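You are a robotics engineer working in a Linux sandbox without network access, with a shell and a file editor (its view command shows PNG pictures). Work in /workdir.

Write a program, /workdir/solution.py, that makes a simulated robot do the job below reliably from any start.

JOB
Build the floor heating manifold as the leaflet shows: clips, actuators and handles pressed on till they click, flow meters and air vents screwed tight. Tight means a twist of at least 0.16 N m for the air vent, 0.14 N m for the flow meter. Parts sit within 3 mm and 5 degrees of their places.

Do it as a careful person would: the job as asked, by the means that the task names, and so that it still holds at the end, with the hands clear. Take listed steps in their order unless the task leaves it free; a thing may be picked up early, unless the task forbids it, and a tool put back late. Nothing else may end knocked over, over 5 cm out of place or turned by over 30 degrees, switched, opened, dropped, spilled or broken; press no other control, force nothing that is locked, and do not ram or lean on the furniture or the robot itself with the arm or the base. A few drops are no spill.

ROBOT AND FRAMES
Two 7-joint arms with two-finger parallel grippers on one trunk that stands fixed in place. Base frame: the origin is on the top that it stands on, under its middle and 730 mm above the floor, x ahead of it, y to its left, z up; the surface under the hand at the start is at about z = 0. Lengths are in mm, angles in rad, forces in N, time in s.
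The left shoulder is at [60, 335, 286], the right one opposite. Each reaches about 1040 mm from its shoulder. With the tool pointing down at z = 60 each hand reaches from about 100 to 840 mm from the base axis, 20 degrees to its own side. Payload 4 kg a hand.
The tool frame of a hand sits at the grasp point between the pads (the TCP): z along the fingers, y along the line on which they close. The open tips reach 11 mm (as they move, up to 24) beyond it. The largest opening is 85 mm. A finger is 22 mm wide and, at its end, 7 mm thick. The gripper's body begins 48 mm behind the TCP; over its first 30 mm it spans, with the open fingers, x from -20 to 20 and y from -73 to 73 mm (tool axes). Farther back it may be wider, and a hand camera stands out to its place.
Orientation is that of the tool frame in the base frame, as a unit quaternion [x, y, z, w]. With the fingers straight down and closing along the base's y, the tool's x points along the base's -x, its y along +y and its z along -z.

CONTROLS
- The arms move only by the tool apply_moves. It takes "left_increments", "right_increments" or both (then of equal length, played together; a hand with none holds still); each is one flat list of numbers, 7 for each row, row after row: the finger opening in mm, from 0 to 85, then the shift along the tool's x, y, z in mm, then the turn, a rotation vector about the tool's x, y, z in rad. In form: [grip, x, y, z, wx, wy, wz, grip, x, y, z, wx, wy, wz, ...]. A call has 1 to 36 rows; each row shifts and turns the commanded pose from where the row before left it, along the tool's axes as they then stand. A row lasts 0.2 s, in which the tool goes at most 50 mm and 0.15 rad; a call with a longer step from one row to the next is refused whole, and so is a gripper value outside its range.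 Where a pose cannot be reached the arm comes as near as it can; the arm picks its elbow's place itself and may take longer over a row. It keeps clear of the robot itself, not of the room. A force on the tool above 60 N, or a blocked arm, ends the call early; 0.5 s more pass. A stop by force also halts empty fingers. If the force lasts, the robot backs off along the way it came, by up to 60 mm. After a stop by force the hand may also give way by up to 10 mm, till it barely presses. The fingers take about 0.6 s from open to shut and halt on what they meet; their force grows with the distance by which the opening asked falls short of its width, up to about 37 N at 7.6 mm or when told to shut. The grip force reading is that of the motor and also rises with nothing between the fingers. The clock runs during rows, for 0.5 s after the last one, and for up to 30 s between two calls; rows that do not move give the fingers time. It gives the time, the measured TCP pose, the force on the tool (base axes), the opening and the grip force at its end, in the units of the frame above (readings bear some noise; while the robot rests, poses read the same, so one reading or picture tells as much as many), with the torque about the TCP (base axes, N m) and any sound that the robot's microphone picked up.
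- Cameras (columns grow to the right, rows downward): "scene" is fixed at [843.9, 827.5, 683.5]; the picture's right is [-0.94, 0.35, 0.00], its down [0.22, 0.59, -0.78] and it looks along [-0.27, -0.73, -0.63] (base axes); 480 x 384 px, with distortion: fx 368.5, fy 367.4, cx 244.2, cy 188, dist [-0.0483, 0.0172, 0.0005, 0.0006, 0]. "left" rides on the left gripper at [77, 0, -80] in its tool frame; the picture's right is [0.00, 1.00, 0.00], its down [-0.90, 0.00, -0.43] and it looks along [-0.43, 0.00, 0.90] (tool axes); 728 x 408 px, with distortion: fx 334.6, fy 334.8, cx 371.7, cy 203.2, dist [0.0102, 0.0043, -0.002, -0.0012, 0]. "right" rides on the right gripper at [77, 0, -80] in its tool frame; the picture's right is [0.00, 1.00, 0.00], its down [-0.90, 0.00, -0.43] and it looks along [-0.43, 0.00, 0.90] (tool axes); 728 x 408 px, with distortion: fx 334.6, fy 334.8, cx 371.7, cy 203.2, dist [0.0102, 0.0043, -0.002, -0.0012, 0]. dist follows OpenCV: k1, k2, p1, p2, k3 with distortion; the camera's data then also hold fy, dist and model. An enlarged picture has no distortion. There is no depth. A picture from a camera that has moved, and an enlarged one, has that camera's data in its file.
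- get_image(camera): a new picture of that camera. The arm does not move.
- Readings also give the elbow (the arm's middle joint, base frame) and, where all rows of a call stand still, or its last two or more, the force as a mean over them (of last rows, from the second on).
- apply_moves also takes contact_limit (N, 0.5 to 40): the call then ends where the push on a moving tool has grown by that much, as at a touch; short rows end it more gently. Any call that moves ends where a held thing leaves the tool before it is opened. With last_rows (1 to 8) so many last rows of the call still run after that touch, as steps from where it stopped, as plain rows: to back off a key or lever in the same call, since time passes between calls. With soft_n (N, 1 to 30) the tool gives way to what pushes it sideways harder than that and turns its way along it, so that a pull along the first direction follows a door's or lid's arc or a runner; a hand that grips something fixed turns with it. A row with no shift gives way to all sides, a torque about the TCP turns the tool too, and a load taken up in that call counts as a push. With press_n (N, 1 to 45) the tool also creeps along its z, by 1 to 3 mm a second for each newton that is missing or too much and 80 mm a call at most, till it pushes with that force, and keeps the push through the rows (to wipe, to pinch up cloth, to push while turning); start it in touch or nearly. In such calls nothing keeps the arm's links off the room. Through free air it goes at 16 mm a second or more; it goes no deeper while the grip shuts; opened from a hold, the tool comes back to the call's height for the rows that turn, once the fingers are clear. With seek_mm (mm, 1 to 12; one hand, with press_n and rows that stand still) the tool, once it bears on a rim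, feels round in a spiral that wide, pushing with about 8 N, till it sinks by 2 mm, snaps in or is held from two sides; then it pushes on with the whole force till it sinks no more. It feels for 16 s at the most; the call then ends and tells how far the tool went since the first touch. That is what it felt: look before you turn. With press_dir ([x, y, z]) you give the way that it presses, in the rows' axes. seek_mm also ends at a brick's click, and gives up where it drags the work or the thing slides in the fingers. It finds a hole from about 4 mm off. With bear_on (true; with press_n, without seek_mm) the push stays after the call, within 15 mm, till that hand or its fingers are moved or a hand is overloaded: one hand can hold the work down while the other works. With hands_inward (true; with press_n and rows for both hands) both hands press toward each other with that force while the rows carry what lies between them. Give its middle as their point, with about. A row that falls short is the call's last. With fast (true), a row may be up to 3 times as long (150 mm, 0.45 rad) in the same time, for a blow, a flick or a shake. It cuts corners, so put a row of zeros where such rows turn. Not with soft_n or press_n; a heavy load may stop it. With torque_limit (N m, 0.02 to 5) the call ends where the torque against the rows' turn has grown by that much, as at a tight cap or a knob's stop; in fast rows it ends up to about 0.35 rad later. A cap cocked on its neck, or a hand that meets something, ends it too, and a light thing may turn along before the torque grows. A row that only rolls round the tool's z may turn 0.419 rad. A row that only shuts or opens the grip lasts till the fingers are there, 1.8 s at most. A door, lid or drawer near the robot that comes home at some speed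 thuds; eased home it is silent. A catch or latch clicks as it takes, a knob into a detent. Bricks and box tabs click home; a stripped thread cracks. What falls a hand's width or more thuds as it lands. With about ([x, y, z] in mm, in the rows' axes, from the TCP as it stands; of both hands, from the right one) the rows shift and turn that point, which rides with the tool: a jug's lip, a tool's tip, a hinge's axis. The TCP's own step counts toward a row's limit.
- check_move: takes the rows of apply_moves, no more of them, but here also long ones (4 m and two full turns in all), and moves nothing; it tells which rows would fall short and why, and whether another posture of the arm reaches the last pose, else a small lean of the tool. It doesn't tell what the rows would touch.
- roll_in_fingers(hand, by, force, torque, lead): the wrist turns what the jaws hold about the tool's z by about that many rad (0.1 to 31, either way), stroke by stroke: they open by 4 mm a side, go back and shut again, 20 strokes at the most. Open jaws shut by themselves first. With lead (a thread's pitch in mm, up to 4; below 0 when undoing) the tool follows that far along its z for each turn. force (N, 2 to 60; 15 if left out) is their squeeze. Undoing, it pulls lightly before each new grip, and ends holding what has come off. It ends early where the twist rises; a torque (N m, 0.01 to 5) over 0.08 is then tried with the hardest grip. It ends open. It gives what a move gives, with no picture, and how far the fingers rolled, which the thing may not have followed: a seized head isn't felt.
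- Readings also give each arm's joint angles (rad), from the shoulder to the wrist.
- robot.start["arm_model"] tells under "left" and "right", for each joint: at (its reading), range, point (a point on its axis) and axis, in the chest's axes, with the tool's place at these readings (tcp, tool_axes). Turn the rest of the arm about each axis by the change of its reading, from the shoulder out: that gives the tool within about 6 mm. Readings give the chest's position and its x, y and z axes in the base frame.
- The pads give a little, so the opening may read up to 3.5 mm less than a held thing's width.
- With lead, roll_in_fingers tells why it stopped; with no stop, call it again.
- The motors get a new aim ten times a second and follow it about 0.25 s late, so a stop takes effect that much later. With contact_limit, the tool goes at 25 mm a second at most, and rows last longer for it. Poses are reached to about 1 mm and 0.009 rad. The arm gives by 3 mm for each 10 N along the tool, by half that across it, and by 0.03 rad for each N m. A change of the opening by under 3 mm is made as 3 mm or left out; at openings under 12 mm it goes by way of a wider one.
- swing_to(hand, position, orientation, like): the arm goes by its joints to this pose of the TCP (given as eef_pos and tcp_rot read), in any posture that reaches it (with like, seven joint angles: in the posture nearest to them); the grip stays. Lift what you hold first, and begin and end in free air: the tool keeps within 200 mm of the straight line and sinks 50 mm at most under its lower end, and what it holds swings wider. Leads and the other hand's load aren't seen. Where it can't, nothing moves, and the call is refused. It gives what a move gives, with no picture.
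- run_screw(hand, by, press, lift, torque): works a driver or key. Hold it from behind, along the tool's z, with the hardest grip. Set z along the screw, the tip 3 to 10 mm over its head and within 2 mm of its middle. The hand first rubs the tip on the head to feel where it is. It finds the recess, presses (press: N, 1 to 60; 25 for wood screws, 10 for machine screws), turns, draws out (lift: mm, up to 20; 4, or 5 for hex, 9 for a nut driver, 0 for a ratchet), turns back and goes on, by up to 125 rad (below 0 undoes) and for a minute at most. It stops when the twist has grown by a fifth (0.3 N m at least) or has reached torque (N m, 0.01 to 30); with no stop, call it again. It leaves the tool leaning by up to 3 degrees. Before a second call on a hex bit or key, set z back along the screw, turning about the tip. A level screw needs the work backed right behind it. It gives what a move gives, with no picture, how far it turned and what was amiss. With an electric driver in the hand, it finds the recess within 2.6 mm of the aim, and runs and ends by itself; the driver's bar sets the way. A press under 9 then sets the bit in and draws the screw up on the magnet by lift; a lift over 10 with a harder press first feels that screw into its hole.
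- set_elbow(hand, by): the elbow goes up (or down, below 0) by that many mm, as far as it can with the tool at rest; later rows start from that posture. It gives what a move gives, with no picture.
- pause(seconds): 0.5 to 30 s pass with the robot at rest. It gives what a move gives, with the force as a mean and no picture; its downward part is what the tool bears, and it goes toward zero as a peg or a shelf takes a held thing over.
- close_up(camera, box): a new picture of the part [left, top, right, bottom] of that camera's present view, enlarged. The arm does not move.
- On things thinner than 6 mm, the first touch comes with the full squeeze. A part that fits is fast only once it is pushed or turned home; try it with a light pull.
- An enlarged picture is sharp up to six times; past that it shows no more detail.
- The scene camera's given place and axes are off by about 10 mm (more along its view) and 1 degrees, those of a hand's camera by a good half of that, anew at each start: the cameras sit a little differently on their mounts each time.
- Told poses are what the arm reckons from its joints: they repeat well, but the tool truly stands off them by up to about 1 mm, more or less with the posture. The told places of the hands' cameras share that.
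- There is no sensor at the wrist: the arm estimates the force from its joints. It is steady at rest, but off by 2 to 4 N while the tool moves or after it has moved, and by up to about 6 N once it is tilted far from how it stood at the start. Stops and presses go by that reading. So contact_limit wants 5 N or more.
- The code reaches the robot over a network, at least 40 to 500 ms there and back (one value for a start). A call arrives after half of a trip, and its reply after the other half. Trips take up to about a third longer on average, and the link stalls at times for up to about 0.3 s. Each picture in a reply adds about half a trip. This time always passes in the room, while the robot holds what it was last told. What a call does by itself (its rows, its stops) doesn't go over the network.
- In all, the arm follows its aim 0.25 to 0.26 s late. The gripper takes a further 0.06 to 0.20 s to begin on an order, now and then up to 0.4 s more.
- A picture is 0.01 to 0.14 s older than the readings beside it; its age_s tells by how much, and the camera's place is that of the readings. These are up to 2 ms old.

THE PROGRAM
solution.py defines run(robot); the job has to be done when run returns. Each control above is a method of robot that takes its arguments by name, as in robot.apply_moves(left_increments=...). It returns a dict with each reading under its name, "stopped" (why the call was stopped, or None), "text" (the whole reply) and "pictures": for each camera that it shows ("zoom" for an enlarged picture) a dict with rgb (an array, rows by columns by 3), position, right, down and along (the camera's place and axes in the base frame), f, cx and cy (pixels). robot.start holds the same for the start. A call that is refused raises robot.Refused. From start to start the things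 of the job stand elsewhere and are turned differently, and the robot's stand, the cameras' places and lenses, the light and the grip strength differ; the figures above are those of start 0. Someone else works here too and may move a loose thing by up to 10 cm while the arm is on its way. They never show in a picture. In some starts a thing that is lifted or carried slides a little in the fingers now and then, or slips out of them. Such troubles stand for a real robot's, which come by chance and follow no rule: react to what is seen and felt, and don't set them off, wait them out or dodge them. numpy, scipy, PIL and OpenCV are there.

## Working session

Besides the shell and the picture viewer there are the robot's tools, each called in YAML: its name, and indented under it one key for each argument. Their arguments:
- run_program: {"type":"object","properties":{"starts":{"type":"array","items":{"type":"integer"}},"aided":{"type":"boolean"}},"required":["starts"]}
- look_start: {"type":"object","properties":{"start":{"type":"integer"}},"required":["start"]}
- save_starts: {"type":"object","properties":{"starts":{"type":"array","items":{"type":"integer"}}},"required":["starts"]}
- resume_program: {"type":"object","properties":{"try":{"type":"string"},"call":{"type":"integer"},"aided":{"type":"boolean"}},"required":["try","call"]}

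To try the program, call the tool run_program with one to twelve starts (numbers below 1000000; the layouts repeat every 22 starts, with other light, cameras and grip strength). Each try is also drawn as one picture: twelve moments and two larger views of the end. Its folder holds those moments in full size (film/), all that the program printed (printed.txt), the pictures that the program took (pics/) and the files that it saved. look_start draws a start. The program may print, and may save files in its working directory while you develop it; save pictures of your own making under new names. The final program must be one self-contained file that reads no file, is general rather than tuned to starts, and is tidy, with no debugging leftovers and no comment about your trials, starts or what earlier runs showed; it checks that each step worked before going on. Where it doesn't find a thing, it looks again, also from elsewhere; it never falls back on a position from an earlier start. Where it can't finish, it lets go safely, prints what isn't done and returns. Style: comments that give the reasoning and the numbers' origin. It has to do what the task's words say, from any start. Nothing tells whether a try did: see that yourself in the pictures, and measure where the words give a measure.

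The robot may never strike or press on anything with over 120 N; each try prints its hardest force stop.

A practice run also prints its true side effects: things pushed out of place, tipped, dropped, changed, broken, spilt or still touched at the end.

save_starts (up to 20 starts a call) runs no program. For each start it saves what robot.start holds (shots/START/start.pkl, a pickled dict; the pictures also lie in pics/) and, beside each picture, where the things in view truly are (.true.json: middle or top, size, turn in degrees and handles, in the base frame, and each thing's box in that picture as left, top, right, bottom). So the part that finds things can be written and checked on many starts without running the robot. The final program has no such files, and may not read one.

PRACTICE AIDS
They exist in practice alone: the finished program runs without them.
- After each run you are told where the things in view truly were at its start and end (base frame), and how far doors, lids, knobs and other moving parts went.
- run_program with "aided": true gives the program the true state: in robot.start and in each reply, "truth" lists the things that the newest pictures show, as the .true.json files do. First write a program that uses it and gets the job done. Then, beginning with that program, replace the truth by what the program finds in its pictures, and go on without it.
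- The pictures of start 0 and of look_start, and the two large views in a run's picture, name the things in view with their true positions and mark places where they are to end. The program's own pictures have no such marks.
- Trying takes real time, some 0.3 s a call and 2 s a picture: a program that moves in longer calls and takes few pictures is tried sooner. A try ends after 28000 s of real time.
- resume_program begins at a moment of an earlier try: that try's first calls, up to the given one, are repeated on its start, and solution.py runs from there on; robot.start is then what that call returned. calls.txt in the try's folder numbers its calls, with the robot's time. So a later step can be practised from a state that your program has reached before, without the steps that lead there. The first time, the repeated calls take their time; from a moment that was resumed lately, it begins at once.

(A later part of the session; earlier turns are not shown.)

```bash
cd /workdir && ls dev && wc -l dev/[0-9]*.py && cat build.py && cat dev/ed.py
```

```text
00_head.py
10_geom.py
20_parts.py
30_vision.py
35_find.py
40_room.py
45_arm.py
50_plan.py
60_job.py
90_dev.py
ba.py
ba2.py
base0.py
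c1.py
c2.py
cal.pkl
cal0.pkl
col.pkl
d1.py
d2.py
d3.py
d4.py
dimfit.py
e1.py
e2.py
e3.py
e4.py
ed.py
found0.pkl
found1.pkl
found2.pkl
found3.pkl
found4.pkl
found5.pkl
found6.pkl
found7.pkl
found8.pkl
found9.pkl
orth.py
st1.py
t0.py
t1.py
t10.py
t11.py
t12.py
t13.py
t14.py
t15.py
t16.py
t17.py
t18.py
t19.py
t2.py
t20.py
t21.py
t22.py
t23.py
t24.py
t25.py
t26.py
t27.py
t28.py
t29.py
t3.py
t30.py
t31.py
t32.py
t33.py
t34.py
t35.py
t4.py
t5.py
t6.py
t6b.py
t7.py
t8.py
t9.py
v0.py
views0.pkl
x0.py
x1.py
    10 dev/00_head.py
   144 dev/10_geom.py
   175 dev/20_parts.py
   368 dev/30_vision.py
   232 dev/35_find.py
    80 dev/40_room.py
   314 dev/45_arm.py
   247 dev/50_plan.py
   576 dev/60_job.py
   122 dev/90_dev.py
  2268 total
"""build.py [final] | [RUN CALL] [extra.py]"""
import sys,glob,ast
a=sys.argv[1:]
parts=[open(f).read().strip('\n') for f in sorted(glob.glob('dev/[0-8][0-9]_*.py'))]
s=parts[0]+'\n\n'+'\n\n\n'.join(parts[1:])+'\n'
if a[:1]!=['final']:
    s+='\n\n'+open('dev/90_dev.py').read()
    for x in a:
        if x.endswith('.py'): s+=open(x).read()
    if a and not a[0].endswith('.py'):
        S=[l for l in open(f'runs/{a[0]}/states.txt') if f"'calls': {a[1]}," in l][-1]
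        s+='RESUME = '+S
open('solution.py','w').write(s); compile(s,'s','exec'); print(len(s.split('\n')),'lines')
def sub(f, a, b, n=1):
    s=open(f).read(); assert s.count(a)>=1, (f,a[:60]); assert n!=1 or s.count(a)==1, (f,a[:60],s.count(a)); open(f,'w').write(s.replace(a,b))
def between(f, a, b, new):
    s=open(f).read(); i=s.index(a); j=s.index(b,i) if b else len(s); open(f,'w').write(s[:i]+new+s[j:])
PA,V,F,RO,A,P,J,D=('dev/%s.py'%n for n in '20_parts 30_vision 35_find 40_room 45_arm 50_plan 60_job 90_dev'.split())
```

```bash
cd /workdir && cat dev/00_head.py dev/10_geom.py dev/20_parts.py dev/40_room.py
```

```text
import contextlib
import copy
import dataclasses
import functools
import itertools

import cv2
import numpy as np
from scipy.spatial import ConvexHull, cKDTree
from scipy.spatial.transform import Rotation
# ---------------------------------------------------------------------------------------------
# Frames and solids.  Lengths are in mm, poses are 4 x 4 matrices.
# ---------------------------------------------------------------------------------------------

X, Y, Z = np.eye(3)


def unit(v):
    v = np.asarray(v, float)
    return v / np.linalg.norm(v, axis=-1, keepdims=True)


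def wrap(angle):
    return (angle + np.pi) % (2 * np.pi) - np.pi


def pose(p=(0, 0, 0), R=np.eye(3)):
    T = np.eye(4)
    T[:3, :3], T[:3, 3] = R, p
    return T


def shift(x=0.0, y=0.0, z=0.0):
    return pose((x, y, z))


def raised(T, height):
    return shift(z=height) @ T


def turn(axis, angle=1.0):
    return pose(R=cv2.Rodrigues(np.asarray(axis, float) * angle)[0])


def nudge(x):
    """The pose of a shift x[:3] and a rotation vector x[3:]."""
    return pose(x[:3], turn(x[3:6])[:3, :3])


def inv(T):
    return pose(-T[:3, :3].T @ T[:3, 3], T[:3, :3].T)


def apply(T, points):
    return np.asarray(points, float) @ T[:3, :3].T + T[:3, 3]


def rotvec(T):
    return Rotation.from_matrix(T[:3, :3]).as_rotvec()


def yaw_of(T):
    return np.arctan2(T[1, 0], T[0, 0])


def angle_between(a, b):
    return np.arccos(np.clip(unit(a) @ unit(b), -1, 1))


def tip_onto(a, b):
    """The shortest turn that takes direction a to direction b."""
    axis = np.cross(a, b)
    if np.linalg.norm(axis) < 1e-9:
        axis = np.cross(a, [0.3, 0.5, 0.8])
    return turn(unit(axis), angle_between(a, b))


def polyline(corners):
    """Evenly spaced points along straight lines through some corners, at most 5 mm apart."""
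    marks = np.cumsum([0, *np.linalg.norm(np.diff(corners, axis=0), axis=1) + 1e-6])
    along = np.linspace(0, marks[-1], int(marks[-1] / 5) + 2)
    return np.column_stack([np.interp(along, marks, coordinate) for coordinate in np.transpose(corners)])


def straight(A, B):
    """Poses along the line from one to another that is turned the same way."""
    return [pose(point, A[:3, :3]) for point in polyline([A[:3, 3], B[:3, 3]])]


def box(xs, ys, zs, edge=0.0):
    """Corner points of a box whose edges are rounded with the radius edge."""
    lo, hi = np.sort([xs, ys, zs], axis=1).T
    signs = np.array(list(itertools.product((-1, 1), repeat=3)))
    corners = (lo + hi) / 2 + signs * ((hi - lo) / 2 - edge)
    if not edge:
        return corners
    octant = unit([v for v in itertools.product((0, 1), repeat=3) if any(v)])
    return (corners[:, None] + edge * signs[:, None] * octant).reshape(-1, 3)


def lathe(profile, at=(0, 0), sides=24, phase=0.0):
    """Corner points of a solid turned about an upright axis; profile is a list of (radius, z)."""
    a = phase + np.arange(sides) * 2 * np.pi / sides
    return np.array([(at[0] + r * np.cos(t), at[1] + r * np.sin(t), z) for r, z in profile for t in a])


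def hexagon(across_flats, zs, at=(0, 0), phase=np.pi / 6):
    return lathe([(across_flats / np.sqrt(3), z) for z in zs], at, 6, phase)


class Shape:
    """A union of convex solids, each given as (colour, corner points).

    A solid of colour None hides things and takes up room, but its outline isn't looked for.
    """

    def __init__(self, solids):
        self.solids = solids
        self.colours = [colour for colour, _ in solids]
        self.corners = np.vstack([points for _, points in solids])
        self.first_corner = np.cumsum([0] + [len(points) for _, points in solids])
        faces = [np.unique(ConvexHull(points).equations.round(5), axis=0) for _, points in solids]
        self.faces = np.vstack(faces).astype(np.float32)
        self.first_face = np.cumsum([0] + [len(f) for f in faces])[:-1]
        self.middle = (self.corners.min(0) + self.corners.max(0)) / 2
        self.radius = np.linalg.norm(self.corners - self.middle, axis=1).max()

    def cast(self, origin, rays):
        """For each ray, the multiple of it at which it meets the shape (inf: never) and the solid."""
        slope = rays.astype(np.float32) @ self.faces[:, :3].T
        slope[slope == 0] = 1e-9
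        t = -(self.faces @ np.append(origin, 1).astype(np.float32)) / slope
        enter = np.maximum.reduceat(np.where(slope < 0, t, -np.inf), self.first_face, axis=1)
        leave = np.minimum.reduceat(np.where(slope > 0, t, np.inf), self.first_face, axis=1)
        enter[(enter > leave) | (enter < 0)] = np.inf
        return enter.min(1), np.where(np.isfinite(enter.min(1)), enter.argmin(1), -1)

    def gap(self, points):
        """Distance from points to the shape: below 0 inside, and a little short near corners."""
        d = points.astype(np.float32) @ self.faces[:, :3].T + self.faces[:, 3]
        return np.maximum.reduceat(d, self.first_face, axis=1).min(1)

    def skin(self):
        """Points all over the surface: about 2 mm apart on a small part, more on a large one."""
        found, step = [], max(2.0, self.radius / 45)
        for _, corners in self.solids:
            for triangle in corners[ConvexHull(corners).simplices]:
                lengths = np.linalg.norm(triangle - np.roll(triangle, 1, axis=0), axis=1)
                a, b, c = np.roll(triangle, -(lengths.argmin() + 1), axis=0)
                s, t = np.meshgrid(*(np.linspace(0, 1, int(length / step) + 2) for length in (lengths.max(), lengths.min())))
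                found.append(a + s.reshape(-1, 1) * (b - a + t.reshape(-1, 1) * (c - b)))
        found = np.vstack([self.corners] + found)
        return found[np.unique((found / step).round(), axis=0, return_index=True)[1]]
# ---------------------------------------------------------------------------------------------
# The kit.  Sizes were measured in enlarged pictures, to about 0.2 mm.  Each part's frame has its
# origin in the middle of its underside and z up, as it sits in the finished manifold.  The kit's
# frame lies on the table under the plate's middle: x toward the air vents, y toward the flow bar.
# ---------------------------------------------------------------------------------------------

MAT_TOP, PLATE_TOP = 15.0, 19.0
MAT = (-445, 395), (-228, 96)
MANIFOLD = (-225, 170), (-75, 75)
LANE = -125  # y of a way along the manifold's front, clear of the plate
BAR_Y = {'red': 48.0, 'blue': -48.0}  # the plate's stripes and saddles
BAR_ON_RESTS, BAR_IN_SADDLES = 66.0, 77.0  # height of a bar's top face
TUBE = shift(z=-15)  # the middle of a bar's tube, which is 30 mm square
SADDLE_X, PORTS_X, VENT_X, POCKET_X, SPINDLE_X = 110.0, (75, 25, -25, -75), 145.0, -143.0, -193.1


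class Kind:
    """A sort of part: its shape, the turns that leave it looking the same, and how to hold it.

    A pinch is (line on which the pads close, width, two corners of the patch midway between them).
    hold is the grip from above that fits it: (height of the TCP, width along its y, opening for it).
    Of the directions that can point up while it is at rest, the ready ones allow that grip, and the sides don't.
    """

    def __init__(self, name, colour, solids, fold=1, pinches=(), hold=None, sides=(), ready=(Z,)):
        self.name, self.colour, self.shape, self.fold = name, colour, Shape(solids), fold
        self.hold, self.sides, self.ready = hold, np.array(sides), np.array(ready)
        self.pinches = [(line, width, np.array(list(itertools.product(*(np.arange(a, b + 0.1, 2) for a, b in zip(*patch))))))
                        for line, width, *patch in pinches]


ROUND = 0  # the fold of a part that looks the same at any turn about its z


def round_pinches(width, low, high):
    return [(turn(Z, a)[:3, 0], width, (0, 0, low), (0, 0, high)) for a in np.radians(np.arange(0, 180, 15))]


def end_pinch(length):
    return [(Z, length, (-3, -3, length / 2), (3, 3, length / 2))]


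def round_sides(slope):
    return [(turn(Z, a) @ turn(Y, slope))[:3, 0] for a in np.radians(np.arange(0, 360, 15))]


def make_plate():
    solids = [('grey', box((-150, 150), (-82, 82), (-4, 0))), ('brass', box((-147.3, -123.3), (-12, 12), (0, 0.1)))]
    for colour, y in BAR_Y.items():
        solids.append((colour, box((-80, 80), (y - 6, y + 6), (0, 0.1))))
        for x in (-SADDLE_X, SADDLE_X):
            solids.append(('dark', box((x - 9, x + 9), (y - 19.6, y + 19.6), (0, 28), 0.6)))
            solids += [('dark', box((x - 9, x + 9), (y + s * 15.7, y + s * 19.6), (27, 46), 0.6)) for s in (-1, 1)]
    return Kind('plate', 'grey', solids)


def make_bar(name, colour):
    """A bar's origin is in the middle of its top face; the outlets hang under the ports."""
    def along_x(points):
        return points[:, [2, 0, 1]]

    solids = [('grey', box(xs, (-15, 15), (-30, 0), 3)) for xs in ((-160, -50), (-60, 60), (50, 160))]
    solids += [(colour, box((x - 8, x + 8), (-10, 10), (0, 0.1))) for x in (-50, 0, 50)]
    for x in PORTS_X:
        solids += [('brass', hexagon(22.7, (0, 4), (x, 0))), (None, lathe([(13, -48), (13, -30)], (x, 0), 8))]
        solids.append((None, lathe([(5.9, 4), (5.9, 12)], (x, 0), 12)) if colour == 'red' else
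                      ('blue', lathe([(10.55, 4), (10.55, 10.8), (9, 13.8)], (x, 0))))
    solids += [('brass', hexagon(20, (0, 4), (VENT_X, 0))), (None, lathe([(4.85, 4), (4.85, 14.5)], (VENT_X, 0), 12)),
               ('brass', hexagon(14.7, (0, 20), (POCKET_X, 0))), ('dark', hexagon(6.4, (20, 20.1), (POCKET_X, 0))),
               ('brass', box((SPINDLE_X - 3.9, SPINDLE_X + 3.9), (-3.9, 3.9), (6, 15))),
               ('brass', lathe([(7.5, -5), (7.5, 6)], (SPINDLE_X, 0), 16)),
               (None, along_x(lathe([(14.5, -217), (14.5, -160)], (0, -15), 12)))]
    return Kind(name, colour, solids)


def make_handle(colour):
    wings = [(colour, box((s * 8, s * 26), (-3.9, 3.9), (4, 24), 3)) for s in (-1, 1)]
    return Kind(colour + ' handle', colour, [(colour, box((-8.5, 8.5), (-8.5, 8.5), (0, 16), 1))] + wings, 2,
                [(X, 52, (0, -1, 7), (0, 1, 21)), (Y, 17, (-7, 0, 1), (7, 0, 15)), (Z, 16, (-7, -7, 8), (7, 7, 8)),
                 (Y, 7.8, (-23, 0, 7), (-15, 0, 21)), (Y, 7.8, (15, 0, 7), (23, 0, 21)),
                 (Z, 20, (-23, -1, 14), (-15, 1, 14)), (Z, 20, (15, -1, 14), (23, 1, 14))],
                (28, 17, 35), (Y, -Y))


def make_thermometer(colour):
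    """A thermometer stands only in a hole.  Elsewhere it rests aslant, on its rim and the tip of its stem."""
    return Kind(colour + ' thermometer', colour,
                [(colour, lathe([(19, 20), (19, 30.8), (17.8, 32)], sides=32)),
                 ('white', lathe([(16, 31), (16, 32.1)], sides=32)), ('grey', lathe([(3, 0), (3, 20)], sides=8))],
                ROUND, round_pinches(38, 20, 30) + round_pinches(6, 1, 19), (43, 38, 54),
                round_sides(0), round_sides(-np.arctan2(19 - 3, 20)))


PLATE = make_plate()
BARS = {'red': make_bar('flow bar', 'red'), 'blue': make_bar('return bar', 'blue')}
HANDLES = {colour: make_handle(colour) for colour in BAR_Y}
THERMOMETERS = {colour: make_thermometer(colour) for colour in BAR_Y}
CLIP = Kind('clip', 'dark',
            [('dark', box((-9, 9), (-24, 24), (22.3, 28), 0.7))]
            + [('dark', box((-9, 9), (s * 20.5, s * 24), (0, 22.8), 0.7)) for s in (-1, 1)], 2,
            [(Y, 48, (-8, 0, 1), (8, 0, 27)), (Z, 5.7, (-8, -14, 25.2), (8, 14, 25.2))]
            + [(X, 18, (0, y - 10, 23), (0, y + 10, 27)) for y in (-13, 0, 13)]
            + [(X, 18, (0, y - 1, 7), (0, y + 1, 27)) for y in (-22.2, 22.2)]
            + [(Y, 3.5, (-8, y, 1), (8, y, 15)) for y in (-22.2, 22.2)],
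            (28, 48, 64), (X, -X))
METER = Kind('flow meter', 'red',
             [('red', lathe([(12.5, 0), (12.5, 19)])), ('glass', lathe([(8, 19), (8, 55), (7, 56)]))],
             ROUND, round_pinches(25, 1, 18) + round_pinches(16, 24, 54) + end_pinch(56), (47, 16, 34), round_sides(0.12))
VENT = Kind('air vent', 'brass',
            [('brass', lathe([(12.4, 11), (15, 13.4), (15, 36.8), (14, 38.3), (5, 42.7)])),
             ('brass', hexagon(22, (0, 11.5))), ('grey', lathe([(4.8, 42), (4.8, 49), (3.8, 50)], sides=12))],
            ROUND, round_pinches(30, 14, 36) + end_pinch(50), (42, 30, 46), round_sides(0))
ACTUATOR = Kind('actuator', 'white',
                [('white', lathe([(18, 11.2), (19, 12.7), (19, 42.5), (15, 46.5), (9, 47)], sides=32)),
                 ('grey', lathe([(17, 0), (17, 11.2)], sides=32)), ('blue', lathe([(8.8, 46.5), (8.8, 50)]))],
                ROUND, round_pinches(38, 13, 42) + end_pinch(50), (42, 38, 54), round_sides(0))
LOOSE = {CLIP: 4, METER: 4, VENT: 2, ACTUATOR: 4, **dict.fromkeys([*HANDLES.values(), *THERMOMETERS.values()], 1)}

# What stands about the kit: the plate's wooden stops, the bars' rests and the thermometers' rack.
WOODWORK = Kind('woodwork', None,
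                [(None, box((s * 152, s * 164), (-30, 30), (15, 23))) for s in (-1, 1)]
                + [(None, box((x - 15, x + 15), (s * 84, s * 92), (15, 23))) for x in (-127, 0, 127) for s in (-1, 1)]
                + [(None, box((x - 10, x + 10), (y - 24, y + 24), (15, 48))) for x in (-100, 100) for y in (-128.5, -194.5)]
                + [(None, box((215, 345), (-200, -177), (15, 40)))])
# An A3 sheet that leans back by 30 degrees on its foot; the origin is under the middle of its lower edge.
LEAFLET = Kind('leaflet', None, [(None, np.array([(x, y, z) for x in (-210, 210) for y, z in ((0, 0), (0, 6), (152, 264), (152, 0))], float))])
SHEET, SHEET_SLOPE = ((-210, 0, 0), (210, 305, 0)), np.pi / 3  # its face's corners in its own plane
# The robot's mast and its arms' pedestals, in the base frame.
MAST = np.array([35, 0])
TRUNK = Kind('trunk', None, [(None, lathe([(48, 0), (48, top)], at, 12)) for at, top in ((MAST, 600), ((60, 335), 330), ((60, -335), 330))])


class Thing:
    """A part at a pose in the base frame."""

    def __init__(self, kind, T):
        self.kind, self.T, self.quality = kind, T, 0.0
        self.checked = False  # whether its pose is known well enough to take it

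    @property
    def middle(self):
        return apply(self.T, self.kind.shape.middle)

    @property
    def tilt(self):
        return angle_between(self.T[:3, 2], Z)


# The gripper, as boxes (lowest corner, highest corner) in the tool's frame.  The fingers swing on
# links of 57.15 mm, so that their tips come forward as they close.

def tip_of(opening):
    return np.sqrt(57.15 ** 2 - (37.6 - (85 - opening) / 2) ** 2) - 32


def finger_boxes(opening):
    h, tip = opening / 2, tip_of(opening)
    steps = [(11, h, h + 7, 0), (8, h, h + 13, 7), (11, h, h + 20, 22), (14, h, h + 32, 34)]
    one = [((-x, y0, tip - 45), (x, y1, tip - back)) for x, y0, y1, back in steps]
    one.append(((-20, h, -48), (20, max(h + 32, 64), tip - 39)))
    one = np.array(one, float)
    return np.vstack([one, np.sort(one * [1, -1, 1], axis=1)])


HAND_BOXES = np.array([((-20, -73, -80), (20, 73, -48)),  # knuckles
                       ((-40, -45, -130), (40, 45, -76)),  # motor
                       ((-59, -25, -122), (-37, 25, -78)),  # cable box
                       ((38, -22, -130), (101, 22, -76)),  # camera and its bracket
                       ((-46, -46, -160), (86, 46, -128)),  # flange
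                       ((-47, -47, -350), (47, 47, -160))], float)  # wrist


def box_corners(boxes):
    ends = np.array(list(itertools.product((0, 1), repeat=3)))
    return boxes[:, ends, np.arange(3)]
# ---------------------------------------------------------------------------------------------
# Room for the hand.  Everything is come at from above, so a map of heights tells what is free.
# ---------------------------------------------------------------------------------------------

HEADROOM = 2.0  # over a thing; heights are known to about 1 mm, and the arm keeps to them as well


def box_points(lo, hi, spacing):
    """Points all over the faces of a box."""
    grid = np.stack(np.meshgrid(*(np.linspace(a, b, int((b - a) / spacing) + 2) for a, b in zip(lo, hi))), axis=-1).reshape(-1, 3)
    return grid[((grid == lo) | (grid == hi)).any(1)]


@functools.lru_cache(None)
def hand_points(opening):
    """Points all over the gripper; they are sparse on its body, which is taken 4 mm larger for that."""
    fingers = [box_points(lo, hi, 4 if hi[0] - lo[0] < 23 and hi[1] - lo[1] < 14 else 8) for lo, hi in finger_boxes(opening)]
    return np.vstack(fingers + [box_points(lo - 4, hi + 4, 15) for lo, hi in HAND_BOXES]).astype(np.float32)


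class Relief:
    """The height of the table and of some things on it, for each square mm of the kit's frame."""

    CORNER, SIZE = np.array([-900, -480]), np.array([1700, 1000])
    MARGINS = (0, 2, 4, 6, 9, 12)

    def __init__(self, bench, things):
        self.bench, self.to_map = bench, shift(*-self.CORNER) @ inv(bench.frame)
        heights = np.zeros(self.SIZE, np.float32)
        (x0, y0), (x1, y1) = np.transpose(MAT) - self.CORNER
        heights[x0:x1, y0:y1] = MAT_TOP
        heights[:, bench.TABLE[1][1] - self.CORNER[1]:] = 130  # the back of the table isn't surveyed, and clothes lie there
        for thing in things:
            T, shape = self.to_map @ thing.T, thing.kind.shape
            for (_, corners), faces in zip(shape.solids, np.split(shape.faces @ inv(T), shape.first_face[1:])):
                ends = apply(T, corners)[:, :2]
                (x0, y0), (x1, y1) = np.clip([ends.min(0), ends.max(0) + 2], 0, self.SIZE).astype(int)
                room = -(np.stack(np.mgrid[x0:x1, y0:y1], axis=2) @ faces[:, :2].T + faces[:, 3])
                up = faces[:, 2] > 0.05
                top = ((room[..., up] + 0.5) / faces[up, 2]).min(2)
                within = (room - faces[:, 2] * top[..., None] > -0.6).all(2)
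                heights[x0:x1, y0:y1] = np.maximum(heights[x0:x1, y0:y1], (top - 0.5) * within)
        self.maps = []  # the heights with everything widened by each of MARGINS
        for more in np.diff(self.MARGINS, prepend=0):
            heights = cv2.dilate(heights, cv2.getStructuringElement(cv2.MORPH_ELLIPSE, (2 * more + 1,) * 2))
            self.maps.append(heights.astype(np.float16))

    def cells(self, in_map):
        x, y = ((in_map[..., i] + 0.5).clip(0, self.SIZE[i] - 1).astype(np.int32) for i in (0, 1))
        return x * int(self.SIZE[1]) + y

    def room(self, poses, points):
        """For points carried to each of the poses, the widest margin that they keep sideways; -1: none."""
        poses, found = (self.to_map @ np.reshape(poses, (-1, 4, 4))).astype(np.float32), []
        for T in np.array_split(poses, len(poses) // 100 + 1):
            q = points @ T[:, :3, :3].transpose(0, 2, 1) + T[:, None, :3, 3]
            cells, z, free = self.cells(q), q[..., 2] - HEADROOM, np.arange(len(T))
            found.append(np.full(len(T), -1))
            for margin, heights in zip(self.MARGINS, self.maps):
                free = free[(heights.ravel()[cells[free]] <= z[free]).all(1)]
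                found[-1][free] = margin
        return np.concatenate(found)

    def rise(self, T, points, margin=12):
        """How far points carried at a pose must go up to be level with the tops of all that is within a margin."""
        q = apply(self.to_map @ T, points)
        return (self.maps[np.searchsorted(self.MARGINS[:-1], margin)].ravel()[self.cells(q)] - q[:, 2]).max()

    def elbow_room(self, points):
        """For points on the table, the distance to the nearest thing that stands on it or on the mat."""
        return distance_to(self.maps[0] > MAT_TOP + 1).ravel()[self.cells(apply(self.to_map, points))]


class Unseen:
    """Stands in for the relief till the table has been seen: the leaflet, its tallest thing, may be anywhere."""

    @staticmethod
    def rise(T, points):
        q = apply(T, points)
        return (np.where(TRUNK.shape.gap(q) < 15, *(kind.shape.corners[:, 2].max() for kind in (TRUNK, LEAFLET))) - q[:, 2]).max()
```

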